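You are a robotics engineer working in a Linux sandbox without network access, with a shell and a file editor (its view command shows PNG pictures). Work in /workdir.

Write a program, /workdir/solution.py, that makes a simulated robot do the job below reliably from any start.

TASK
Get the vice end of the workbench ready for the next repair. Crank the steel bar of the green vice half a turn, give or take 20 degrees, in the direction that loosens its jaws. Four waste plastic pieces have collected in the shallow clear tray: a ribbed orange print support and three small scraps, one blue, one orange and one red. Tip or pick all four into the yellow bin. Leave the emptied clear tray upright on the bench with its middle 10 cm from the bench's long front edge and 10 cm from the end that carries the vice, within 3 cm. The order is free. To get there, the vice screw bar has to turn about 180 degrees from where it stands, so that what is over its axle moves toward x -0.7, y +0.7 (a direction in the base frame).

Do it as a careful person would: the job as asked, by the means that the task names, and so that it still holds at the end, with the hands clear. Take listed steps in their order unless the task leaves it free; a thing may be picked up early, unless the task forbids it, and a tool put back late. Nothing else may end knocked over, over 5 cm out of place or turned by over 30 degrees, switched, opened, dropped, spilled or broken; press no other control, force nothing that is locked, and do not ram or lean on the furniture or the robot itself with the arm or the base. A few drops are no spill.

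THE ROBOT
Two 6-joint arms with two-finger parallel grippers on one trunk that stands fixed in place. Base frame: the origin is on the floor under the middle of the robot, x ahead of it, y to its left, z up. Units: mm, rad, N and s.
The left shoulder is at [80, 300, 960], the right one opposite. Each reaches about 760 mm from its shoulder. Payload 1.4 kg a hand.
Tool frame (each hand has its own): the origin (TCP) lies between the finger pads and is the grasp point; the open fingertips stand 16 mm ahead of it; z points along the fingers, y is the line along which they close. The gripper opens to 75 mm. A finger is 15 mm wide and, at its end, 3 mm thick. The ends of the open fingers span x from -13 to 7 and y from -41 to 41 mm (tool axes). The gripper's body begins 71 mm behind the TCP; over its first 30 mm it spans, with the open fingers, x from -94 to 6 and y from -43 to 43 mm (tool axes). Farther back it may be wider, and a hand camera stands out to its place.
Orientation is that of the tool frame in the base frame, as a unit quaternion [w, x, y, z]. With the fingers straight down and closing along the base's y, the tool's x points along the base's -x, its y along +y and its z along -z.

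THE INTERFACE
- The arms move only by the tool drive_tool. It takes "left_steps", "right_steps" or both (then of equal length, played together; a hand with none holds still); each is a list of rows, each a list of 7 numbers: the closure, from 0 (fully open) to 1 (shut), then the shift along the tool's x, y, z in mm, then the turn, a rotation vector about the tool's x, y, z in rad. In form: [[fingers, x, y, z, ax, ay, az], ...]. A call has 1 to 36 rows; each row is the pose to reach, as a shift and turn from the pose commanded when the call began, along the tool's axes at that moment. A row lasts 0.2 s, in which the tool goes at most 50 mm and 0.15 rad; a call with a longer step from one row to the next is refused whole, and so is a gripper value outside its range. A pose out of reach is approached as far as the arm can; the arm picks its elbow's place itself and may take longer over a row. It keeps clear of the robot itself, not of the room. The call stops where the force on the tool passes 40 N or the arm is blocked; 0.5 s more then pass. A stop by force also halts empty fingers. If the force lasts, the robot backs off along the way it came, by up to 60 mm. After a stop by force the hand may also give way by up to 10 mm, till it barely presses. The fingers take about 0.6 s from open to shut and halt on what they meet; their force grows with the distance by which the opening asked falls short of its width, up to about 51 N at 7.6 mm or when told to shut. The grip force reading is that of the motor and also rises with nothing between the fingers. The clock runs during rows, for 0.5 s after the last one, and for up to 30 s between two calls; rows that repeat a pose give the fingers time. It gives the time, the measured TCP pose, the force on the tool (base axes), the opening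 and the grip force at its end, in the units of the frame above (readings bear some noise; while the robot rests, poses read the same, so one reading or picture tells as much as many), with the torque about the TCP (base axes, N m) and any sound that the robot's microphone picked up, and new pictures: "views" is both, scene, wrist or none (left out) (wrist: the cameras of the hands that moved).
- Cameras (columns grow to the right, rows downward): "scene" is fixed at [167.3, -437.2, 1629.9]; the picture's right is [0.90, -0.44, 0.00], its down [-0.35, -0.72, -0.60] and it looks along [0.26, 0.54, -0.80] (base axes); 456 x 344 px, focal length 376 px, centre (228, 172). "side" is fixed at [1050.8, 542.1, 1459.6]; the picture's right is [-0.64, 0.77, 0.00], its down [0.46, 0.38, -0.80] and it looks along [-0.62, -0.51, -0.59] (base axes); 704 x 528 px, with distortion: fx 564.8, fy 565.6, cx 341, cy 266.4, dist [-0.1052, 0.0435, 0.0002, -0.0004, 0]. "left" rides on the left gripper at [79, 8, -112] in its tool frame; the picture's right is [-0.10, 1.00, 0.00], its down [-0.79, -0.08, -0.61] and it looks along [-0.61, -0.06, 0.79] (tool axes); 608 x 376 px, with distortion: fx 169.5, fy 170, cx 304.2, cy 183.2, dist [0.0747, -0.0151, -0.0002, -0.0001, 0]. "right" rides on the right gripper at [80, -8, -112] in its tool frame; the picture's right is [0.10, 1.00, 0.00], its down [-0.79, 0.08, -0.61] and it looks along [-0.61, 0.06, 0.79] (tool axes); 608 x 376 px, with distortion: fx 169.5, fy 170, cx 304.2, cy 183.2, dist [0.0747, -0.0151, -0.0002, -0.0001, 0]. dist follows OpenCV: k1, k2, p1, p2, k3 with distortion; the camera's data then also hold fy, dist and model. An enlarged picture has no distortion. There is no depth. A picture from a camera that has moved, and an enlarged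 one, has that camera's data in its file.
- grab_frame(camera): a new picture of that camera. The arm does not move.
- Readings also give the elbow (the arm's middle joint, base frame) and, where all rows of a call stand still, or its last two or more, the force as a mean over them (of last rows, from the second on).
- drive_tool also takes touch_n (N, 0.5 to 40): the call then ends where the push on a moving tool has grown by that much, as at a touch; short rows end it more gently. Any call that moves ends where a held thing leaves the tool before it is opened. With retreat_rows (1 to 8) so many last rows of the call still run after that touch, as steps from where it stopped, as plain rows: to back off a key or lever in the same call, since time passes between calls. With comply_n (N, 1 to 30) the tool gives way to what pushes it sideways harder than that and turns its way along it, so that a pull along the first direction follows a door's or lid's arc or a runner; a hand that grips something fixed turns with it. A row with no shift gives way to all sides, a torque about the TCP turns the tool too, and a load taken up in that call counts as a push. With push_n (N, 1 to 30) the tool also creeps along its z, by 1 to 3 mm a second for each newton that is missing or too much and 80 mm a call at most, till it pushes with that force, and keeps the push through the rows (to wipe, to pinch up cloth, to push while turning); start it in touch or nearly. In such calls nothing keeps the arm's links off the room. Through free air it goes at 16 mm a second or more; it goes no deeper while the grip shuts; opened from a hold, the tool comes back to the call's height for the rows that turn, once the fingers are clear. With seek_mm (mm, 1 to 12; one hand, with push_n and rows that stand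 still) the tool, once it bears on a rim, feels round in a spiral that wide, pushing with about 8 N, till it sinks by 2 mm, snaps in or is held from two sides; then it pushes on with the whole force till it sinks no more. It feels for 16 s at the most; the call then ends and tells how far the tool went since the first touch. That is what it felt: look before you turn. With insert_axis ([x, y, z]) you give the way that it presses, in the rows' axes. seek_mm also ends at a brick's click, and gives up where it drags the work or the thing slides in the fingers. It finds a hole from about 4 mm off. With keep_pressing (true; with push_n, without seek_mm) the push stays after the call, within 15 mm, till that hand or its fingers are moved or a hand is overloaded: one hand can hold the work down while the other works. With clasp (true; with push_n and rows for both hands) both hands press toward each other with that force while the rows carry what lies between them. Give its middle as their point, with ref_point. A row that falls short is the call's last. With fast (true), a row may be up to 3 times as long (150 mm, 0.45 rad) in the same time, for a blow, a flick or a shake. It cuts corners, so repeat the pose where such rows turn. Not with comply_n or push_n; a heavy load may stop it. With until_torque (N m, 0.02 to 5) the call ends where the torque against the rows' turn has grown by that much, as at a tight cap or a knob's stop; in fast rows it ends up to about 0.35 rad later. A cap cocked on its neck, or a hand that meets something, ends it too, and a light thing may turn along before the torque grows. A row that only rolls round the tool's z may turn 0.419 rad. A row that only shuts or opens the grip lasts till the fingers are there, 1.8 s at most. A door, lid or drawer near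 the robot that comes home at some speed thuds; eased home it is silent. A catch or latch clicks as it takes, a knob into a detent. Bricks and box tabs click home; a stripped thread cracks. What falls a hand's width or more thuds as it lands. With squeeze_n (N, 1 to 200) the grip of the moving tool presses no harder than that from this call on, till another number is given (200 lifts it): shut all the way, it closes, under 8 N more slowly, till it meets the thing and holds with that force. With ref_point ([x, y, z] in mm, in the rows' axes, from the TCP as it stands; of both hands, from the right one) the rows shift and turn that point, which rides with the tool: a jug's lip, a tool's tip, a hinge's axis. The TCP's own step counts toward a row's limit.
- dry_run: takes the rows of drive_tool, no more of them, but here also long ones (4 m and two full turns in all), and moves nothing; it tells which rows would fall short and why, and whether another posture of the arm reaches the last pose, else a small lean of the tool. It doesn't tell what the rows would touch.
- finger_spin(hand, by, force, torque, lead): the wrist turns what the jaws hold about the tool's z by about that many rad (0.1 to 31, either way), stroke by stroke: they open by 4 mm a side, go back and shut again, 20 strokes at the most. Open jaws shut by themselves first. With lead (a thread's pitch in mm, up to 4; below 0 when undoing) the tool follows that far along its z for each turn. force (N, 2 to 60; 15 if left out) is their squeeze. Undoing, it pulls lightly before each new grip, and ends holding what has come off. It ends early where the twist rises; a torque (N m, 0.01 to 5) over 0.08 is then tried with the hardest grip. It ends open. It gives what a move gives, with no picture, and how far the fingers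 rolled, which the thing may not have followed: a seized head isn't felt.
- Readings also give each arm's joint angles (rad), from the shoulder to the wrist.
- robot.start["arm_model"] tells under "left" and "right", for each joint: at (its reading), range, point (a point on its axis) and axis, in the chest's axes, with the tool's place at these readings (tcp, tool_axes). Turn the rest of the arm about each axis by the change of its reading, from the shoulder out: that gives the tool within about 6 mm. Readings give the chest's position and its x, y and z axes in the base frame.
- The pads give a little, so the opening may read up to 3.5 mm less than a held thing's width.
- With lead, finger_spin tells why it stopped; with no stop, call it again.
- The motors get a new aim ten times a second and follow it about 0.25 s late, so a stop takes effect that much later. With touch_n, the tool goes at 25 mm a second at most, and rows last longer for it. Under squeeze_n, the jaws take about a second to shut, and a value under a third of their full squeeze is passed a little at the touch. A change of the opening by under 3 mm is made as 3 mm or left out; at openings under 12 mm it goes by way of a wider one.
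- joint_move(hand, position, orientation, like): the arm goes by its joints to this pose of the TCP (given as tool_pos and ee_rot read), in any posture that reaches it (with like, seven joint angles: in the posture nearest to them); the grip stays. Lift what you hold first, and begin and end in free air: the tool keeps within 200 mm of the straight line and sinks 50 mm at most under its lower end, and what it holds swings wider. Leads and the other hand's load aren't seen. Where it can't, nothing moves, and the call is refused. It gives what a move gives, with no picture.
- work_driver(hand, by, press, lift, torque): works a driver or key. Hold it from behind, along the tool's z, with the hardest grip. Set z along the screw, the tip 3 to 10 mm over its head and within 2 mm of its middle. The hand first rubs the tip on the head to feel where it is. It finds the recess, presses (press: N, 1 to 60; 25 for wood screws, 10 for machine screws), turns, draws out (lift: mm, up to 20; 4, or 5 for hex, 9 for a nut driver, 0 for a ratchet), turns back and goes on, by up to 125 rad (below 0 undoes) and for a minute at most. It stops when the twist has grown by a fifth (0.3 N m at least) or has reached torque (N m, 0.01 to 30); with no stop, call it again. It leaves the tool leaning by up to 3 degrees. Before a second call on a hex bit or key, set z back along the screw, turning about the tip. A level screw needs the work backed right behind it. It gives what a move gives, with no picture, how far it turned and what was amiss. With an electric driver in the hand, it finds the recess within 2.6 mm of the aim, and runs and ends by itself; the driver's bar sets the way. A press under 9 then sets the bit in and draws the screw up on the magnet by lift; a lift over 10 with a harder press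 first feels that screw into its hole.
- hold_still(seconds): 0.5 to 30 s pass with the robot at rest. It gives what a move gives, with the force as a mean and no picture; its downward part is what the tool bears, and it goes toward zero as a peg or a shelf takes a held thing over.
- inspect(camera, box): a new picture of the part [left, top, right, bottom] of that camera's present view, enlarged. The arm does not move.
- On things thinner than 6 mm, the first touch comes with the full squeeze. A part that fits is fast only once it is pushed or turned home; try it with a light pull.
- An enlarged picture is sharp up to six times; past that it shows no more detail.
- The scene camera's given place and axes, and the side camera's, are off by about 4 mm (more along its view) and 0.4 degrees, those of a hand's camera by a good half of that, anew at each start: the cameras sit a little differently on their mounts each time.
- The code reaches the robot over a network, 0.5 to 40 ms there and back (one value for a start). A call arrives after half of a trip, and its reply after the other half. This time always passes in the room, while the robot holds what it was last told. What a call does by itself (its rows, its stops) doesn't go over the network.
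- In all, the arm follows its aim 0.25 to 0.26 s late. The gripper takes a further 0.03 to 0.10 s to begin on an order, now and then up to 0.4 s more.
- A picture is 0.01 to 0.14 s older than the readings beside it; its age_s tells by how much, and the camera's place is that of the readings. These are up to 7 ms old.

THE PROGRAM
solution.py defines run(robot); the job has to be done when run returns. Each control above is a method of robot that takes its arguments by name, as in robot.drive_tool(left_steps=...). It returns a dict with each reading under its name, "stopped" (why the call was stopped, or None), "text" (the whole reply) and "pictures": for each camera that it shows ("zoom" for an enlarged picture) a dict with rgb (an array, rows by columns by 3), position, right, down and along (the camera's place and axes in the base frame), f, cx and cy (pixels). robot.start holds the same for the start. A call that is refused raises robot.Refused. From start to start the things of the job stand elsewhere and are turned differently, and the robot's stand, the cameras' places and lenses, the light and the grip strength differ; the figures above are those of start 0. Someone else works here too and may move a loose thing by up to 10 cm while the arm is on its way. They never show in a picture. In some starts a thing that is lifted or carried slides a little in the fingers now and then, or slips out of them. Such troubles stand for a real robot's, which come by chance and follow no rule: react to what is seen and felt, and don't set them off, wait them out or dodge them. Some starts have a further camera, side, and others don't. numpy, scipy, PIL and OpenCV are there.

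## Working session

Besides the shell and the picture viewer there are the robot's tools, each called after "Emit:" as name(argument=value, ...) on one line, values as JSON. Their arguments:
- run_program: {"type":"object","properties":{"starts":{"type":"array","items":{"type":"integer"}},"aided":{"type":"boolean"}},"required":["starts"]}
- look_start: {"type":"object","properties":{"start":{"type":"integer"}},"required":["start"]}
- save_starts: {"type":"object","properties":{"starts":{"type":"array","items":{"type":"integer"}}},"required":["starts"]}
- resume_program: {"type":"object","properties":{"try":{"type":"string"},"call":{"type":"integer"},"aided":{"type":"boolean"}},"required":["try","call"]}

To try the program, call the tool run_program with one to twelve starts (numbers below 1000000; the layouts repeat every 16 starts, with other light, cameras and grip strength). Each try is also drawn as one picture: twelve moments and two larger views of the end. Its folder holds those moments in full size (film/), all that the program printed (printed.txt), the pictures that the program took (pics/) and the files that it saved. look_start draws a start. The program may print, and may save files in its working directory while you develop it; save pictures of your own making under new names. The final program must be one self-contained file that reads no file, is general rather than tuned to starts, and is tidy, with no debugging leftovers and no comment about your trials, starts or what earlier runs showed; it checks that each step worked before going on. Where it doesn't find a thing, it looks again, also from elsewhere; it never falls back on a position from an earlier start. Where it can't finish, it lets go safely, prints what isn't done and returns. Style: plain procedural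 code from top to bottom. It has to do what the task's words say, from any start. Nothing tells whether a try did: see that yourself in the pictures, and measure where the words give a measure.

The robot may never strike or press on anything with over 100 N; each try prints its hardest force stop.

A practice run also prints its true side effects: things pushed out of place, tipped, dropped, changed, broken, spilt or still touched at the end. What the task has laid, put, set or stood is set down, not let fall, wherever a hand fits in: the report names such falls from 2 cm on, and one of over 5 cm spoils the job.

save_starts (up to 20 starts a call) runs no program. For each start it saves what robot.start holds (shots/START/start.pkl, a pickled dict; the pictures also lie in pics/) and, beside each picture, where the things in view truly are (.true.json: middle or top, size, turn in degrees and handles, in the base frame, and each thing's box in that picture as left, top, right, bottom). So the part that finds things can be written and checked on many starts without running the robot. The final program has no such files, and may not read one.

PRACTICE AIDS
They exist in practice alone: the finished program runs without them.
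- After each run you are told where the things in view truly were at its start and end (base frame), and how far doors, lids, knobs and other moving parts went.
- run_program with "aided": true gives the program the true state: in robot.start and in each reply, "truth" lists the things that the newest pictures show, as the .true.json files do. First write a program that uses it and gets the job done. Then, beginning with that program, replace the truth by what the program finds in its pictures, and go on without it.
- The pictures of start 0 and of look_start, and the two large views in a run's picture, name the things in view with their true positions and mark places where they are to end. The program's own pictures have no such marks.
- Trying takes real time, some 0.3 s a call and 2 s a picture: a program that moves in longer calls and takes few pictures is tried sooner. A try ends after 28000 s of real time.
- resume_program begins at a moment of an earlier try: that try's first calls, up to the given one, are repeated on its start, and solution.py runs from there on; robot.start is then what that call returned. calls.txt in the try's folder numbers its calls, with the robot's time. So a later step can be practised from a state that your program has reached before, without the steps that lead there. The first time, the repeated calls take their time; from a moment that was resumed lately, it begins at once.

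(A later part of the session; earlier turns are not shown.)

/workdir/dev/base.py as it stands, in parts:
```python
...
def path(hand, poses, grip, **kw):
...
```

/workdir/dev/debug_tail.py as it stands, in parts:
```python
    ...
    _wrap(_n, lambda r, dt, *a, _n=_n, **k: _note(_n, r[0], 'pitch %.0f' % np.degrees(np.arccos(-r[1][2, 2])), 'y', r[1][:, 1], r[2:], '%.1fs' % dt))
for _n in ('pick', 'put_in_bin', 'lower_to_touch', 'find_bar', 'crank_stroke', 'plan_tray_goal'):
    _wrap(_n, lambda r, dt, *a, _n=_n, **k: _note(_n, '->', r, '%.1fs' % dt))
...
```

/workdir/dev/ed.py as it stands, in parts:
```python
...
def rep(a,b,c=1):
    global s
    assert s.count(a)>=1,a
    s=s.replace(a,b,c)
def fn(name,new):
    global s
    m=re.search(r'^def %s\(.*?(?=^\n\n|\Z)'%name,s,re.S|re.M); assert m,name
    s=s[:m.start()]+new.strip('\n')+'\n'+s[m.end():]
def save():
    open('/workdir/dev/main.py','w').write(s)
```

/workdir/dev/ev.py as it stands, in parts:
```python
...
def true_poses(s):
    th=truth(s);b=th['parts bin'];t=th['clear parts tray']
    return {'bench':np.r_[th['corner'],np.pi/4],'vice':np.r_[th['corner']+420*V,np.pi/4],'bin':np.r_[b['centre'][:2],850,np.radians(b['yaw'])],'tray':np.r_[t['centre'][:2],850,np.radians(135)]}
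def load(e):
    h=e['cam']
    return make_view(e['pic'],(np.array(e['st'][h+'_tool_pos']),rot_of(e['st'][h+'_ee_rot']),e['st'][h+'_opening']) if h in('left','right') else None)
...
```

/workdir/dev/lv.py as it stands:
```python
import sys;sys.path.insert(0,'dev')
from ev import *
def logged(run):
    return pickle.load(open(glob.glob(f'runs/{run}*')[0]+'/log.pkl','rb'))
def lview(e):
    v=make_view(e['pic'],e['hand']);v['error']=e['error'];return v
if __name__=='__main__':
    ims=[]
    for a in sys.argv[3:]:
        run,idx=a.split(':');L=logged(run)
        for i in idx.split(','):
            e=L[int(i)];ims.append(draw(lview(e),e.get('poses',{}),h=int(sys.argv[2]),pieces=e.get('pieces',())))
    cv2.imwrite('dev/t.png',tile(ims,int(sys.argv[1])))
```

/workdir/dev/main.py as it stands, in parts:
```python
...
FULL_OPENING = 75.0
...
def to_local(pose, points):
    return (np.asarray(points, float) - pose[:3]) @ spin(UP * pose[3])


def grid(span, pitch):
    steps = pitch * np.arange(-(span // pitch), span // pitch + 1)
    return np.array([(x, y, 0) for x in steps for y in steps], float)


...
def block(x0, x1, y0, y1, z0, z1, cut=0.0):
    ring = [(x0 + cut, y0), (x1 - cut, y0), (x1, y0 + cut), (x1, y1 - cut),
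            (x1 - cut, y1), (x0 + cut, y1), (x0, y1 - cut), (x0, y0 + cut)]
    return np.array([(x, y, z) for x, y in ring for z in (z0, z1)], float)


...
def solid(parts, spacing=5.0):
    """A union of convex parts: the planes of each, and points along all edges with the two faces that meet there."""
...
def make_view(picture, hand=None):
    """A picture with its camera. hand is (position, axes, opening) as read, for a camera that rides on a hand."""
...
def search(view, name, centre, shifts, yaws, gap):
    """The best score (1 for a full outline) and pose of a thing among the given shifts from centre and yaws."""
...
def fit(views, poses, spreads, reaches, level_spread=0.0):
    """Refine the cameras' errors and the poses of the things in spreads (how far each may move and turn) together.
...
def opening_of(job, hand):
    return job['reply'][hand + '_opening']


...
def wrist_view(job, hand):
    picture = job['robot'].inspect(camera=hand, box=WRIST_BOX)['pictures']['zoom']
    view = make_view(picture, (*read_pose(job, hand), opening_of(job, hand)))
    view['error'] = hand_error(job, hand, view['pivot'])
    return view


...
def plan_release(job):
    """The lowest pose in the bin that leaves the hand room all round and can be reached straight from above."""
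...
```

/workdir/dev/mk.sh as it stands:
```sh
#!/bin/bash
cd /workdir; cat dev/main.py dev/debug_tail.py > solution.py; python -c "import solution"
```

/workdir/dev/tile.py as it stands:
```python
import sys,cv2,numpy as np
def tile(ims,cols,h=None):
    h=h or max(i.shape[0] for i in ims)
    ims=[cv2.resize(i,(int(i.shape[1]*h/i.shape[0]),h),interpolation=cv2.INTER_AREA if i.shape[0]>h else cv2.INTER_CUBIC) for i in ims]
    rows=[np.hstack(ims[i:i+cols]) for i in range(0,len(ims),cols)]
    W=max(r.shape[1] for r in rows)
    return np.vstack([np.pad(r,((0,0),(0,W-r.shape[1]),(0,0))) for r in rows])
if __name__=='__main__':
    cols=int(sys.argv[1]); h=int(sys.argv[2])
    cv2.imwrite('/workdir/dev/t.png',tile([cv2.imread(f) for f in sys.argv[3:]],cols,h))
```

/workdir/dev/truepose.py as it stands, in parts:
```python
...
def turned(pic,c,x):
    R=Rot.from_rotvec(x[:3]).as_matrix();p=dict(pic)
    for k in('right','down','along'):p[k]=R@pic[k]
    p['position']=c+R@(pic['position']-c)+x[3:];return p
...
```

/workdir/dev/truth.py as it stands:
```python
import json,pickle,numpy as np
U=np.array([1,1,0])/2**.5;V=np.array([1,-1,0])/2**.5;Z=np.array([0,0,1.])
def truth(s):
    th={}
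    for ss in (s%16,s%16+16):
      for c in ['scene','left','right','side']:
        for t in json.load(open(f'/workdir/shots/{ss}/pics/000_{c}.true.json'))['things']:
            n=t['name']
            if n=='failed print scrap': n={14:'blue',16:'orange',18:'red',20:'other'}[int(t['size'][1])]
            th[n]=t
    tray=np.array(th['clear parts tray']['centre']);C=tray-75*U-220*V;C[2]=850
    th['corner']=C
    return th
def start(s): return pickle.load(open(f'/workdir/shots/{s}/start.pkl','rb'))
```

```bash
cd /workdir && cat > dev/t_bad2.py <<'E'
import pickle, numpy as np, sys
sys.path.insert(0,'dev')
import main as M
from scipy.spatial.transform import Rotation
np.set_printoptions(precision=1,suppress=True,linewidth=200)
L=pickle.load(open('runs/010_start58/log.pkl','rb'))
poses=L[7]['poses']
for pos,q,op,pic in pickle.load(open('runs/011_start58/out.pkl','rb')):
    v=M.make_view(pic,(np.array(pos),Rotation.from_quat([*q[1:],q[0]]).as_matrix(),op))
    e0=L[7]['error']
    res=[]
    for dz in (0,15,30,45,60):
      for rot in (-0.08,0,0.08):
        v['error']=e0+np.r_[0,0,dz,v['axes'][0]*rot]
        v['spread']=np.repeat([30,0.15],3)
        _,sh=M.fit([v],poses,{'bench':(0,0),'vice':(0,0),'tray':(1,0.01)},(14,8,4,3))
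        res.append((sum(sh.values()),(v['error']-e0)*[1,1,1,57.3,57.3,57.3],sh))
    res.sort(key=lambda r:-r[0])
    for r in res[:1]: print('  %.2f'%r[0],r[1],{k:round(float(x),2) for k,x in r[2].items()})
E
python dev/t_bad2.py; ls runs/011_start58/pics runs/011_start58/film; python - <<'E'
import pickle,numpy as np
s=pickle.load(open('/workdir/shots/10/start.pkl','rb'))
m=s['arm_model']['left']
for k,v in m.items(): print(k,np.round(np.array(v),2).tolist())
E
```

```text
  2.01 [ 12.5 -11.4  34.2   0.1  -2.3  -0. ] {'bench': 0.23, 'vice': 0.81, 'tray': 0.97}
  2.20 [-2.1 -1.6  4.1  0.4  0.1  0.1] {'bench': 0.62, 'vice': 0.7, 'tray': 0.88}
  2.10 [-3.5  0.6  2.8 -0.3  0.2  0.2] {'bench': 0.6, 'vice': 0.57, 'tray': 0.92}
  2.08 [-5.7  2.7  3.1 -0.6 -0.5  0.7] {'bench': 0.6, 'vice': 0.6, 'tray': 0.88}
runs/011_start58/film:
00_0s.png
01_8s.png
02_8s.png
03_15s.png
04_15s.png
05_21s.png
06_21s.png
07_27s.png
08_27s.png
09_27s.png
10_27s.png
11_30s.png

runs/011_start58/pics:
025_zoom.json
025_zoom.png
028_zoom.json
028_zoom.png
029_scene.json
029_scene.png
030_side.json
030_side.png
032_zoom.json
032_zoom.png
034_zoom.json
034_zoom.png
at [0.0, 0.13, 0.0, 2.06, 0.96, 1.58, -0.01]
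range [[-2.58, 3.02], [-1.54, 2.06], [0.0, 0.0], [0.03, 3.05], [-1.54, 1.54], [0.03, 3.11], [-2.06, 2.06]]
point [[60.0, 300.0, -40.9], [80.0, 299.9, 0.0], [80.0, 299.9, 0.0], [115.4, 299.7, 261.6], [349.6, 298.6, 168.1], [388.1, 298.5, 93.5], [348.2, 298.9, 58.8]]
axis [[0.0, 0.0, -1.0], [0.0, 1.0, 0.0], [0.0, 0.0, 0.0], [0.0, 1.0, 0.0], [0.0, 1.0, 0.0], [1.0, -0.0, -0.01], [0.01, -0.01, 1.0]]Traceback (most recent call last):
    return bound(*args, **kwds)
numpy._core._exceptions._UFuncOutputCastingError: Cannot cast ufunc 'multiply' output from dtype('float64') to dtype('bool') with casting rule 'same_kind'

During handling of the above exception, another exception occurred:

Traceback (most recent call last):
  File "<stdin>", line 4, in <module>
numpy._core._exceptions._UFuncOutputCastingError: Cannot cast ufunc 'multiply' output from dtype('float64') to dtype('bool') with casting rule 'same_kind'
```

```bash
cd /workdir && cat > solution.py <<'E'
import pickle, numpy as np
from scipy.spatial.transform import Rotation
def pose(r):
    w,x,y,z=r['left_ee_rot']
    return np.array(r['left_tool_pos']),Rotation.from_quat([x,y,z,w]).as_matrix()
def go(robot,r,target,A,pace,extra):
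    p,a=pose(r)
    n=int(np.ceil(np.linalg.norm(target-p)/pace))
    t=Rotation.from_matrix(A@a.T).as_rotvec()@a
    rows=[[0.565,*((target-p)*k/n@a),*(t*k/n)] for k in range(1,n+1)]
    return robot.drive_tool(left_steps=np.array(rows+rows[-1:]*extra).tolist())
def run(robot):
    out=[]
    r=robot.start
    p0,A=pose(r)
    for pace,extra in ((32,0),(32,1),(32,2),(32,3),(32,4),(16,0),(16,1),(16,2)):
        r=go(robot,r,p0-[0,0,112],A,pace,extra)
        p=robot.inspect(camera='left', box=[114,0,494,235])
        out.append((r['left_tool_pos'],r['left_ee_rot'],r['left_opening'],p['pictures']['zoom']))
        print(pace,extra,r['time'],r['left_tool_pos'],p['pictures']['zoom']['age_s'])
        r=robot.hold_still(seconds=0.5)
        print('   ',r['left_tool_pos'])
        r=go(robot,r,p0,A,32,2)
        r=go(robot,r,p0+[0,0,0.1],A,32,2)
    pickle.dump(out,open('out.pkl','wb'))
E
sed -i 's/011_start58/012_start58/' dev/t_bad2.py
```

```text
(no output)
```

Emit:
resume_program(try="010_start58", call=19)

```text
start 58: the program ran to its end; ended at 71 s after 40 calls; force stops 0; side effects: none; picture: runs/012_start58/film.png
truly, at the start (base frame, mm): vice screw bar middle [527.0, -195.0, 896.0], turned to -0.0 degrees (shut 0.0, open 200.0); failed print scrap middle [521.0, 40.0, 860.0], turned 135.0 degrees; parts bin middle [617.0, 346.0, 912.0], turned 60.0 degrees; failed print scrap middle [479.0, 83.0, 860.0], turned 135.0 degrees; snapped print support middle [449.0, 53.0, 862.0], turned 135.0 degrees; failed print scrap middle [490.0, 9.0, 860.0], turned 135.0 degrees; clear parts tray middle [484.0, 46.0, 862.0], turned 135.0 degrees; workbench top [983.0, 445.0, 850.0], turned 135.0 degrees; bench light switch middle [388.0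, 235.0, 780.0], turned to 12.0 degrees (shut -12.0, open 12.0); vice jaw middle [580.0, -142.0, 920.0], slid to -0.0 (shut 0.0, open 80.0); failed print scrap middle [782.0, -311.0, 860.0], turned -150.0 degrees; scrap tray middle [806.0, -311.0, 870.0], turned 135.0 degrees; printed gear middle [707.0, 177.0, 854.0], turned 135.0 degrees; spray bottle middle [820.0, -184.0, 985.0], turned -135.0 degrees; felt applicator middle [693.0, 85.0, 872.0], turned 145.0 degrees
truly, at the end (base frame, mm): vice screw bar middle [527.0, -195.0, 896.0], turned to -0.0 degrees (shut 0.0, open 200.0); failed print scrap middle [525.0, 43.0, 860.0], turned 136.0 degrees; parts bin middle [617.0, 346.0, 912.0], turned 60.0 degrees; failed print scrap middle [482.0, 85.0, 860.0], turned 135.0 degrees; snapped print support middle [453.0, 55.0, 862.0], turned 135.0 degrees; failed print scrap middle [490.0, 7.0, 860.0], turned 136.0 degrees; clear parts tray middle [489.0, 49.0, 862.0], turned 136.0 degrees; workbench top [983.0, 445.0, 850.0], turned 135.0 degrees; vice jaw middle [580.0, -142.0, 920.0], slid to -0.0 (shut 0.0, open 80.0); felt applicator middle [693.0, 85.0, 872.0], turned 145.0 degrees; printed gear middle [707.0, 177.0, 854.0], turned 135.0 degrees; bed glue tin middle [774.0, 25.0, 860.0], turned 135.0 degrees; bench light switch middle [388.0, 235.0, 780.0], turned to 12.0 degrees (shut -12.0, open 12.0); measuring jug middle [827.0, 163.0, 922.0], turned -135.0 degrees; bath dial middle [872.0, 61.0, 887.0], turned to 0.0 degrees (shut 0.0, open 120.0); failed print scrap middle [782.0, -311.0, 860.0], turned -150.0 degrees
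truly, parts that move: vice screw bar turns from 0 (shut) to 200 (open) degrees: -0 at the start, -0 to -0 on the way, -0 at the end; bench light switch turns from -12 (shut) to 12 (open) degrees: 12 at the start, 12 to 12 on the way, 12 at the end; vice jaw slides from 0 (shut) to 80 (open) mm: -0 at the start, -0 to -0 on the way, -0 at the end; bath dial turns from 0 (shut) to 120 (open) degrees: 0 at the start, 0 to 0 on the way, 0 at the end; spray bottle trigger turns from 0 (shut) to 20 (open) degrees: -0 at the start, -0 to -0 on the way, -0 at the end
32 0 25.7 [525.2, 52.9, 912.8] 0.03
    [525.1, 52.9, 912.6]
32 1 31.1 [522.3, 52.3, 911.4] 0.044
    [522.2, 52.4, 911.4]
32 2 36.7 [527.1, 50.1, 920.1] 0.048
    [527.0, 50.1, 920.1]
32 3 42.5 [522.9, 51.4, 913.3] 0.051
    [522.9, 51.5, 913.2]
32 4 48.5 [521.6, 51.6, 912.1] 0.055
    [521.6, 51.6, 912.1]
16 0 54.3 [523.7, 52.9, 918.5] 0.025
    [522.9, 53.2, 917.1]
16 1 60.5 [521.5, 53.9, 912.2] 0.028
    [521.5, 53.9, 912.2]
16 2 66.8 [522.3, 52.6, 913.7] 0.054
    [522.2, 52.6, 913.6]
```

```bash
cd /workdir && python dev/t_bad2.py
```

```text
  2.05 [-2.2 -1.4  7.6  0.6  2.4 -0.4] {'bench': 0.55, 'vice': 0.79, 'tray': 0.71}
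  2.05 [-0.7  0.1  7.8  0.5  2.8 -0.3] {'bench': 0.57, 'vice': 0.75, 'tray': 0.73}
  1.93 [-1.4 -0.9 10.7  1.5  2.  -0. ] {'bench': 0.5, 'vice': 0.72, 'tray': 0.71}
  2.06 [-0.5  0.3  8.8  0.9  2.7 -0.2] {'bench': 0.6, 'vice': 0.74, 'tray': 0.73}
  2.00 [-0.6  1.4  7.8  0.5  2.5 -0.3] {'bench': 0.55, 'vice': 0.72, 'tray': 0.73}
  1.97 [-1.7 -2.6  9.1  1.   2.1 -0.4] {'bench': 0.5, 'vice': 0.79, 'tray': 0.68}
  1.99 [-2.1 -0.3  7.8  0.4  2.6 -0.2] {'bench': 0.5, 'vice': 0.76, 'tray': 0.73}
  2.07 [-0.9 -0.9  8.5  0.8  2.6 -0.3] {'bench': 0.55, 'vice': 0.79, 'tray': 0.73}
```

```bash
cd /workdir && cat dev/t_plan.py | head -60; cat dev/replay.py; cat dev/sm.py; cat dev/ed.py
```

```text
import sys;sys.path.insert(0,'dev')
from ev import *
class R:pass
for s in range(16):
    r=R();r.start=start(s);tp=true_poses(s);th=truth(s)
    job={'robot':r,'reply':r.start,'poses':tp,'error':dict.fromkeys(('left','right'),(0,np.zeros(6)))}
    job['pieces']=[{'colour':n,'pose':np.r_[th[n]['centre'][:2],854,np.radians(135)],'size':np.array(th[n]['size'][:2]),'place':'tray'} for n in('blue','red','orange','snapped print support')]
    t0=time.time();p,a=plan_release(job);t1=time.time()
    pit=lambda a:int(round(np.degrees(np.arccos(-a[2,2]))))
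    pk=[plan_pick(job,q) for q in job['pieces']];t2=time.time()
    g=plan_tray_goal(job);w=tray_way(job,g);tg=plan_tray_grip(job,w);t3=time.time()
    print(s,to_local(tp['bin'],p),pit(a),'%.1fs'%(t1-t0),[(pit(x[1]),int(x[2])) for x in pk],'%.1fs'%(t2-t1),to_local(tp['bench'],g[:3]),int(np.degrees(g[3])),'%.0f'%clearance(job,tray_points(g),('bin',)),to_local(tp['tray'],tg[0]),pit(tg[1]),'%.1fs'%(t3-t2),
      [a for a in range(-20,201,20) if not reachable(job,'right',*crank_pose(job,a))],[a for a in range(-20,201,20) if not reachable(job,'right',*crank_pose(job,a,55))])
"""replay logged surveys offline"""
import sys;sys.path.insert(0,'dev')
from lv import *
from multiprocessing import Pool
import types
def one(d):
    s=int(d.split('start')[1]);L=pickle.load(open(d+'/log.pkl','rb'))
    it=iter(L)
    def nxt(*a):
        e=next(it);v=make_view(e['pic'],e['hand']);return v
    main.move=lambda *a,**k:None;main.wrist_view=nxt;main.fixed_view=nxt
    job={'robot':types.SimpleNamespace(start={'pictures':{'scene':L[0]['pic']}}),'poses':{},'error':{'left':(0,np.zeros(6))}};job['robot'].start=start(0)
    try: main.survey(job)
    except Exception as ex: return d+' '+repr(ex)
    T=true_poses(s%16);P=job['poses']
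    rel=to_local(P['bench'],P['vice'][:3])
    return '%s z%5.1f vice_rel %s '%(d[5:],P['bench'][2]-850,rel[:2]-[0,-420])+' '.join('%s%s'%(n[:2],diff(P[n],T[n],np.pi if n=='tray' else 2*np.pi)[[0,1,3]]) for n in('bench','vice','bin','tray'))+' e%s'%deg(job['error']['left'][1])[:3]
if __name__=='__main__':
    ds=[d for d in sorted(glob.glob('runs/*_start*')) if int(d[5:8])>=int(sys.argv[1]) and glob.glob(d+'/log.pkl')]
    with Pool(8) as p:
        for r in p.map(one,ds):print(r)
"""short summary of logged runs"""
import sys,glob,re
for a in sys.argv[1:]:
  for d in sorted(glob.glob(f'/workdir/runs/{a}*')):
    out=[];lt=lb=None
    for l in open(d+'/notes.txt'):
        if l.startswith('LOOK'):
            n=l.split()[1]
            b,t=[[float(x) for x in m.split()] for m in re.search(r'bin \[(.*?)\] tray \[(.*?)\]',l).groups()]
            if lt is None or abs(t[0]-lt[0])+abs(t[1]-lt[1])>9: out.append('T%s(%.0f,%.0f,%.0f)'%(n,t[0],t[1],t[3]));lt=t
            if lb is None or abs(b[0]-lb[0])+abs(b[1]-lb[1])>9: out.append('B%s(%.0f,%.0f,%.0f)'%(n,b[0],b[1],b[3]));lb=b
        elif l.startswith('pick ->'): out.append('p'+l.split()[2][0])
        elif l.startswith('put_in_bin'): out.append('b'+l.split()[2][0])
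        elif l.startswith('lower_to'): out.append('%.0f'%float(l.split()[2]))
        elif l.startswith('find_bar'): out.append('bar'+re.search(r'\((\d+)',l).group(1))
        elif 'stopped' in l: out.append('STOP[%s]'%l[l.index('stopped'):][:70].strip())
        elif 'Error' in l or 'Trouble' in l: out.append(l.strip()[:90])
    print(d.split('/')[-1],*out)
import re
s=open('/workdir/dev/main.py').read()
def rep(a,b,c=1):
    global s
    assert s.count(a)>=1,a
    s=s.replace(a,b,c)
def fn(name,new):
    global s
    m=re.search(r'^def %s\(.*?(?=^\n\n|\Z)'%name,s,re.S|re.M); assert m,name
    s=s[:m.start()]+new.strip('\n')+'\n'+s[m.end():]
def save():
    open('/workdir/dev/main.py','w').write(s)
```

```bash
cd /workdir && cat > dev/t_rel.py <<'E'
import sys;sys.path.insert(0,'dev')
from ev import *
import main
class R:pass
sym=solid([block(-75, 75, -117, -102, 0, 127), block(-75, 75, 102, 117, 0, 127),
                   block(-75, -67, -118, 117, 0, 127), block(67, 75, -118, 117, 0, 127)])
asym=main.BIN_WALLS
pit=lambda a:int(round(np.degrees(np.arccos(-a[2,2]))))
for s in range(16):
    r=R();r.start=start(s);tp=true_poses(s);th=truth(s)
    job={'robot':r,'reply':r.start,'poses':tp,'error':dict.fromkeys(('left','right'),(0,np.zeros(6)))}
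    out=[]
    for w in (asym,sym):
        main.BIN_WALLS=w
        p,a=plan_release(job); out+= [to_local(tp['bin'],p),pit(a)]
    print(s,np.round(tp['bin'][:2]),int(np.degrees(tp['bin'][3])),*out)
E
python dev/t_rel.py
```

```text
0 [640. 303.] -50 [  0. -20.  90.] 36 [  0. -40. 120.] 36
1 [561. 343.] -75 [-24. -40.  90.] 24 [-24.  -0.  90.] 24
2 [629. 272.] 34 [  0. -40. 105.] 48 [  0. -40. 105.] 48
3 [588. 327.] 147 [ -0. -20. 105.] 48 [  0. -40.  90.] 36
4 [556. 362.] 141 [ -0. -20.  90.] 36 [ -0. -20.  90.] 36
5 [617. 333.] -7 [  0.  40. 120.] 48 [  0.  40. 120.] 48
6 [571. 234.] -2 [  0. -60. 105.] 36 [  0.  20. 105.] 36
7 [549. 196.] -95 [-24. -40.  90.] 24 [  0. -40.  90.] 24
8 [585. 388.] 171 [ -0.  20. 105.] 36 [ -0. -40. 105.] 36
9 [542. 346.] -155 [  0. -40.  75.] 24 [ 0.  0. 75.] 24
10 [617. 346.] 59 [24. 40. 90.] 36 [24. 40. 90.] 36
11 [609. 275.] -32 [ -0. -40.  90.] 36 [ 0.  0. 90.] 36
12 [563. 363.] -93 [ 24. -40.  90.] 24 [24.  0. 90.] 24
13 [571. 346.] 36 [  0. -60.  90.] 36 [  0. -40.  90.] 36
14 [576. 296.] -126 [  0. -60.  90.] 24 [-24. -40.  90.] 36
15 [600. 296.] 117 [ -0.  40. 120.] 36 [  0. -40. 105.] 36
```

```bash
cd /workdir && cp dev/main.py dev/main_v2.py && cd dev && python - <<'E'
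import ed
ed.rep('''BIN_WALLS = solid([block(-75, 75, -117, -108, 0, 75), block(-75, 75, 102, 117, 0, 127),
                   block(-75, -67, -118, 117, 0, 127), block(67, 75, -118, 117, 0, 127)])''',
'''BIN_WALLS = solid([block(-75, 75, -117, -104, 0, 127), block(-75, 75, 104, 117, 0, 127),
                   block(-75, -67, -117, 117, 0, 127), block(67, 75, -117, 117, 0, 127)])''')
ed.fn('set_fingers','''
def set_fingers(job, hand, opening, squeeze=15):
    """Open or shut the fingers of the resting hand, and return the opening at which they stop."""
    job['closure'][hand] = float(np.clip(1 - opening / FULL_OPENING, 0, 1))
    rows = [[job['closure'][hand], 0, 0, 0, 0, 0, 0]] * 2
    job['reply'] = job['robot'].drive_tool(**{hand + '_steps': rows}, squeeze_n=squeeze)
    return opening_of(job, hand)
''')
ed.rep('''def wrist_view(job, hand):
    picture''','''def wrist_view(job, hand):
    """A picture from a hand that has come to rest, so that picture and reading belong together."""
    job['reply'] = job['robot'].hold_still(seconds=0.5)
    picture''')
ed.rep('''def find_bench(view, vice):''','''def right_way_round(view, pose):
    """The bin's pose or that turned by half a turn, whichever puts its low wall where the picture shows it."""
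    return search(view, 'bin', pose[:3], grid(3, 3), pose[3] + np.array([0, np.pi]), 3)[1]


def find_bench(view, vice):''')
ed.rep('''        poses['bin'] = search(view, 'bin', poses['bin'][:3], np.zeros((1, 3)), poses['bin'][3] + np.array([0, np.pi]), 3)[1]
''','''        poses['bin'] = right_way_round(view, poses['bin'])
''')
ed.save()
E
grep -n "def recheck" -A 16 main.py | head -5; cat lv.py | head -50
```

```text
570:def recheck(view, poses, name, span):
571-    """Somebody may have moved a loose thing: take a new pose for it if that fits the picture clearly better."""
572-    pose = poses[name]
573-    yaws = pose[3] + np.radians([-4, 0, 4])
574-    old = search(view, name, pose[:3], grid(8, 4), yaws, 6)
import sys;sys.path.insert(0,'dev')
from ev import *
def logged(run):
    return pickle.load(open(glob.glob(f'runs/{run}*')[0]+'/log.pkl','rb'))
def lview(e):
    v=make_view(e['pic'],e['hand']);v['error']=e['error'];return v
if __name__=='__main__':
    ims=[]
    for a in sys.argv[3:]:
        run,idx=a.split(':');L=logged(run)
        for i in idx.split(','):
            e=L[int(i)];ims.append(draw(lview(e),e.get('poses',{}),h=int(sys.argv[2]),pieces=e.get('pieces',())))
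    cv2.imwrite('dev/t.png',tile(ims,int(sys.argv[1])))
```

```bash
cd /workdir && cat > dev/t_flip.py <<'E'
import sys;sys.path.insert(0,'dev')
from lv import *
import re
for d in sorted(glob.glob('runs/*_start*')):
    if int(d[5:8])<8 or not glob.glob(d+'/log.pkl'): continue
    s=int(d.split('start')[1]);L=pickle.load(open(d+'/log.pkl','rb'));T=true_poses(s%16)
    idx=[int(l.split()[1]) for l in open(d+'/notes.txt') if l.startswith('LOOK') and "{'bin'" in l.split(']')[1][:10]]
    out=[]
    for i in [1,2]+idx:
        e=L[i];v=lview(e)
        if 'poses' not in e: continue
        p=e['poses']['bin'].copy()
        if np.cos(p[3]-T['bin'][3])<0: p[3]+=np.pi
        sc=[search(v,'bin',p[:3],grid(3,3),[p[3]+a],3)[0] for a in (0,np.pi)]
        out.append('%s%+.0f'%('' if e['hand'] is not None and e['hand'][0][2]>1030 else 'L',100*(sc[0]-sc[1])))
    print(d[5:],*out)
E
python dev/t_flip.py
```

```text
008_start33 +14 L-5 L+15 +8 L+10 +9 +9 L+9 +8 +10 L+9 +9 +8 L+10 L+13
008_start34 +7 L+12 L-12 L-14 -0 +0 +15 -2 L-14 +0 L-16 +2 +2 +13 -3 L-13 +1 +1 +14 -3 L-15 L-11 L-16 L-17 L-12 L-12
009_start48 +11 L+14 -4 +10 -5 -4 +12 -2 -4 +11 -4 +12 +1 -0 +15
009_start49 +15 L+8 L+14 +6 L+12 +7 L+8 +8 L+5 +5 L+7 L+9 L+20
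009_start50 +6 L+13 L-10 -1 L-16 -1 L-16 +1 L-11 -1 L-9 -14 -12 -14 -14 -14
009_start51 +3 L+13 +9 +7 L+8 +8 L+8 L+8 +4 L+9 +6 L+8 +8 L+5
009_start52 -2 L+10 L+8 -0 L+7 L+4 L+5 L+4 L+4 L+3 L+2 L+2 L+2 L+4 L+3 L+3 L+4 L+3 L+4 L-0 L+5
009_start53 +12 L+6 -7 +22 -7 +19 L-7 +22 L-4 +22 L-10 -10 +11
009_start54 +10 L+1 L+13 +18 L+13 +20 L+12 +20 L+12 +20 L-3 L-1 +1 -1 -2 -2
009_start55 +2 L+6 +21 +5 L+19 +4 +18 L+16 +5 +19 +4 +20 L+18 L+18
010_start56 +4 L+8 +14 L+1 +9 L+1 +8 L+1 +13 L-8 +9
010_start57 +10 L+16 +24 L-6 +22 L-4 +22 L-7 +25 L-6 +18
010_start58 -2 L+5 +9 L+7 +7 L+2 +8 L+1 +7 L+2 -1
010_start59 +10 L+5 +27 L+7 +25 L+14 +27 L+12 +25 L+9 +24
010_start60 +8 L+4 +6 L+11 +7 L+14 +11 L+16 +11 L+10 +15
010_start61 -3 L+4 +21 L+11 +24 L+6 +25 L-4 +23 L+4 +19
010_start62 +3 L+19 +23 L+10 +18 L+18 +16 L+20 +18 L+21 +18
010_start63 +0 L+4 +4 L-5 +5 L+4 +0 L-4 +2 L-9 -0
```

```bash
cd /workdir/dev && python - <<'E'
import ed
ed.fn('right_way_round','''
def right_way_round(views, pose):
    """The bin's pose, turned by half a turn if the pictures show its low wall at the other end."""
    return max((pose, pose + [0, 0, 0, np.pi]),
               key=lambda turned: sum(search(view, 'bin', turned[:3], grid(12, 3), turned[3:], 3)[0] for view in views))
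''')
ed.rep("right_way_round(view, poses['bin'])","right_way_round((view, scene), poses['bin'])")
ed.rep('''        near = [other for other in job['pieces'] if np.linalg.norm(other['pose'][:2] - piece['pose'][:2]) < 15]
''','''        near = [other for other in job['pieces'] if np.linalg.norm(other['pose'][:2] - piece['pose'][:2]) < 15]
''')
ed.save()
E
cd .. && python dev/replay.py 8 | cut -c1-200
```

```text
008_start33 z  2.0 vice_rel [ 0.4 -0.9] be[2.5 3.8 0.1] vi[4.  4.1 0. ] bi[1.2 3.7 0.3] tr[-2.3  5.6 -3. ] e[ 1.4 -1.3  4.3]
008_start34 z -1.6 vice_rel [-0.4 -0.7] be[-1.4 -0.5  0.2] vi[-0.2 -0.3  0.6] bi[-1.6  2.1 -0.8] tr[-0.1  1.5  3. ] e[-4.2  2.  -0.1]
009_start48 z  0.6 vice_rel [-0.4  1.6] be[-3.9 -0.9  0.4] vi[-3.5  1.8  0.6] bi[-4.7  2.2  0.3] tr[-8.5  2.   3. ] e[ 2.4 10.3 -7.3]
009_start49 z  0.6 vice_rel [ 0.5 -1.1] be[ 1.1 -3.5 -0.1] vi[ 1.5 -4.7  0.1] bi[ 0.1 -4.7  0.1] tr[-3.8 -3.  -3. ] e[-3.3 -4.1  4.1]
009_start50 z  4.7 vice_rel [-0.4 -0.2] be[ 2.4 -1.8  0.7] vi[5.7 1.3 0.7] bi[ 0.6  3.8 -0.2] tr[3.9 2.6 3. ] e[ 1.3 -2.   2.6]
009_start51 z -4.7 vice_rel [-0.3 -1.4] be[-0.4 -5.5  0.3] vi[ 1.7 -5.4  0.3] bi[ 0.3 -4.2 -0.1] tr[ 0.9 -3.1 -3. ] e[-3.1 -2.9 -2.6]
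009_start52 z -8.8 vice_rel [ 0.1 -2.1] be[-2.8  5.4  0.1] vi[-0.8  4.5  0.1] bi[-1.4  7.1  0.2] tr[-1.6  7.  -3. ] e[-7.6 -1.7  2.2]
009_start53 z  0.9 vice_rel [0.4 0.2] be[-0.5 -3.9  0.2] vi[ 0.8 -2.4  0.3] bi[ 0.1 -3.1  0.5] tr[ 0.8 -1.7 -3. ] e[ 1.5  0.8 -4.6]
009_start54 z -0.8 vice_rel [-0.8 -0. ] be[-0.6  0.2  0. ] vi[-0.8 -0.1  0.4] bi[-2.4 -1.2  0.1] tr[-5.4  1.6 -3. ] e[-8.7 -1.8 -0.1]
009_start55 z  1.1 vice_rel [-0.8 -2.2] be[-3.  -0.9 -0.5] vi[-4.8 -5.8 -0.3] bi[-3.8 -5.1 -0.3] tr[-8.2 -2.2 -3. ] e[-6.7  0.7 -0.9]
010_start56 z -8.7 vice_rel [ 0.5 -1.7] be[1.2 9.4 0.1] vi[3.3 9.1 0.7] bi[ 1.3 12.4  0.8] tr[ 2.4 11.1  3. ] e[ 6.  -0.8  0.8]
010_start57 z  1.2 vice_rel [-0.   0.5] be[-0.5  0.1  0. ] vi[-0.8  0.5  0.2] bi[-1.6 -0.1  0.3] tr[-5.3  1.3 -3. ] e[-9.  -4.7  4. ]
010_start58 z -1.1 vice_rel [ 0.6 -3.5] be[ 0.7 -1.5 -1. ] vi[-1.9 -9.  -0.8] bi[  2.6  -9.5 179.6] tr[-4.8 -5.4 -3. ] e[ 2.4 -8.   1.6]
010_start59 z -7.1 vice_rel [ 0.2 -1. ] be[-1.   3.   0.1] vi[0.2 2.8 0.7] bi[-0.5  3.1  0.2] tr[ 0.2  4.5 -3. ] e[-4.6  3.4 -4.3]
010_start60 z -2.5 vice_rel [ 0.3 -0.7] be[-0.8 -7.5  0.2] vi[ 1.1 -6.5  0.5] bi[-1.2 -5.5  0.1] tr[ 0.5 -5.2 -3. ] e[-3.6 -4.7 -4.3]
010_start61 z  7.3 vice_rel [ 0.6 -0.5] be[ 3.4  1.6 -0.1] vi[3.7 1.2 0. ] bi[   3.2    0.9 -179.9] tr[-1.5  2.3 -3. ] e[ 1.8 -1.8 -0.7]
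010_start62 z  4.8 vice_rel [ 0.4 -3. ] be[-2.3  0.7  0.1] vi[ 0.5 -0.7  0.4] bi[-1.3  0.3  1.1] tr[-1.1  2.2 -3. ] e[-3.3  3.2 -2.9]
010_start63 z -2.0 vice_rel [ 0.2 -1.5] be[2.  3.5 0.1] vi[3.9 3.3 0.3] bi[2.8 4.2 0.7] tr[3.2 5.3 3. ] e[-4.1  2.5 -3.3]
```

```bash
cd /workdir/dev && python - <<'E'
import ed
ed.rep("grid(12, 3), turned","grid(3, 3), turned")
ed.rep("""        poses['bin'] = right_way_round((view, scene), poses['bin'])
""","")
ed.rep("""        if min(shares.values()) < 0.55:
            continue
""","""        if min(shares.values()) < 0.55:
            continue
        poses['bin'] = right_way_round((view, scene), poses['bin'])
""")
ed.save()
E
cd .. && python dev/replay.py 8 | cut -c1-200 | awk '{print}' | sed 's/vice_rel.*be\[/be[/; s/ e\[.*//'
```

```text
008_start33 z  2.0 be[2.5 3.8 0.1] vi[4.  4.1 0. ] bi[1.2 3.7 0.3] tr[-2.3  5.6 -3. ]
008_start34 z -1.6 be[-1.4 -0.5  0.2] vi[-0.2 -0.3  0.6] bi[-1.6  2.1 -0.8] tr[-0.1  1.5  3. ]
009_start48 z  0.6 be[-3.9 -0.9  0.4] vi[-3.5  1.8  0.6] bi[-4.7  2.2  0.3] tr[-8.5  2.   3. ]
009_start49 z  0.6 be[ 1.1 -3.5 -0.1] vi[ 1.5 -4.7  0.1] bi[ 0.1 -4.7  0.1] tr[-3.8 -3.  -3. ]
009_start50 z  4.7 be[ 2.4 -1.8  0.7] vi[5.7 1.3 0.7] bi[ 0.6  3.8 -0.2] tr[3.9 2.6 3. ]
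009_start51 z -4.7 be[-0.4 -5.5  0.3] vi[ 1.7 -5.4  0.3] bi[ 0.3 -4.2 -0.1] tr[ 0.9 -3.1 -3. ]
009_start52 z -8.8 be[-2.8  5.4  0.1] vi[-0.8  4.5  0.1] bi[-1.4  7.1  0.2] tr[-1.6  7.  -3. ]
009_start53 z  0.9 be[-0.5 -3.9  0.2] vi[ 0.8 -2.4  0.3] bi[ 0.1 -3.1  0.5] tr[ 0.8 -1.7 -3. ]
009_start54 z -0.8 be[-0.6  0.2  0. ] vi[-0.8 -0.1  0.4] bi[-2.4 -1.2  0.1] tr[-5.4  1.6 -3. ]
009_start55 z  1.1 be[-3.  -0.9 -0.5] vi[-4.8 -5.8 -0.3] bi[-3.8 -5.1 -0.3] tr[-8.2 -2.2 -3. ]
010_start56 z -8.7 be[1.2 9.4 0.1] vi[3.3 9.1 0.7] bi[ 1.3 12.4  0.8] tr[ 2.4 11.1  3. ]
010_start57 z  1.2 be[-0.5  0.1  0. ] vi[-0.8  0.5  0.2] bi[-1.6 -0.1  0.3] tr[-5.3  1.3 -3. ]
010_start58 z -2.3 be[ 0.5 -2.1 -1. ] vi[-1.6 -9.5 -0.8] bi[ 2.5 -9.5 -0.4] tr[-5.  -5.7 -3. ]
010_start59 z -7.1 be[-1.   3.   0.1] vi[0.2 2.8 0.7] bi[-0.5  3.1  0.2] tr[ 0.2  4.5 -3. ]
010_start60 z -2.5 be[-0.8 -7.5  0.2] vi[ 1.1 -6.5  0.5] bi[-1.2 -5.5  0.1] tr[ 0.5 -5.2 -3. ]
010_start61 z  7.3 be[ 3.4  1.6 -0.1] vi[3.7 1.2 0. ] bi[3.2 0.9 0.1] tr[-1.5  2.3 -3. ]
010_start62 z  4.8 be[-2.3  0.7  0.1] vi[ 0.5 -0.7  0.4] bi[-1.3  0.3  1.1] tr[-1.1  2.2 -3. ]
010_start63 z -2.0 be[2.  3.5 0.1] vi[3.9 3.3 0.3] bi[2.8 4.2 0.7] tr[3.2 5.3 3. ]
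```

```bash
cd /workdir && sed -i "s/for _n in ('pick', 'put_in_bin',/for _n in ('set_fingers', 'pick', 'put_in_bin',/" dev/debug_tail.py && bash dev/mk.sh && cat > dev/judge.py <<'E'
E
echo ok
```

```text
ok
```

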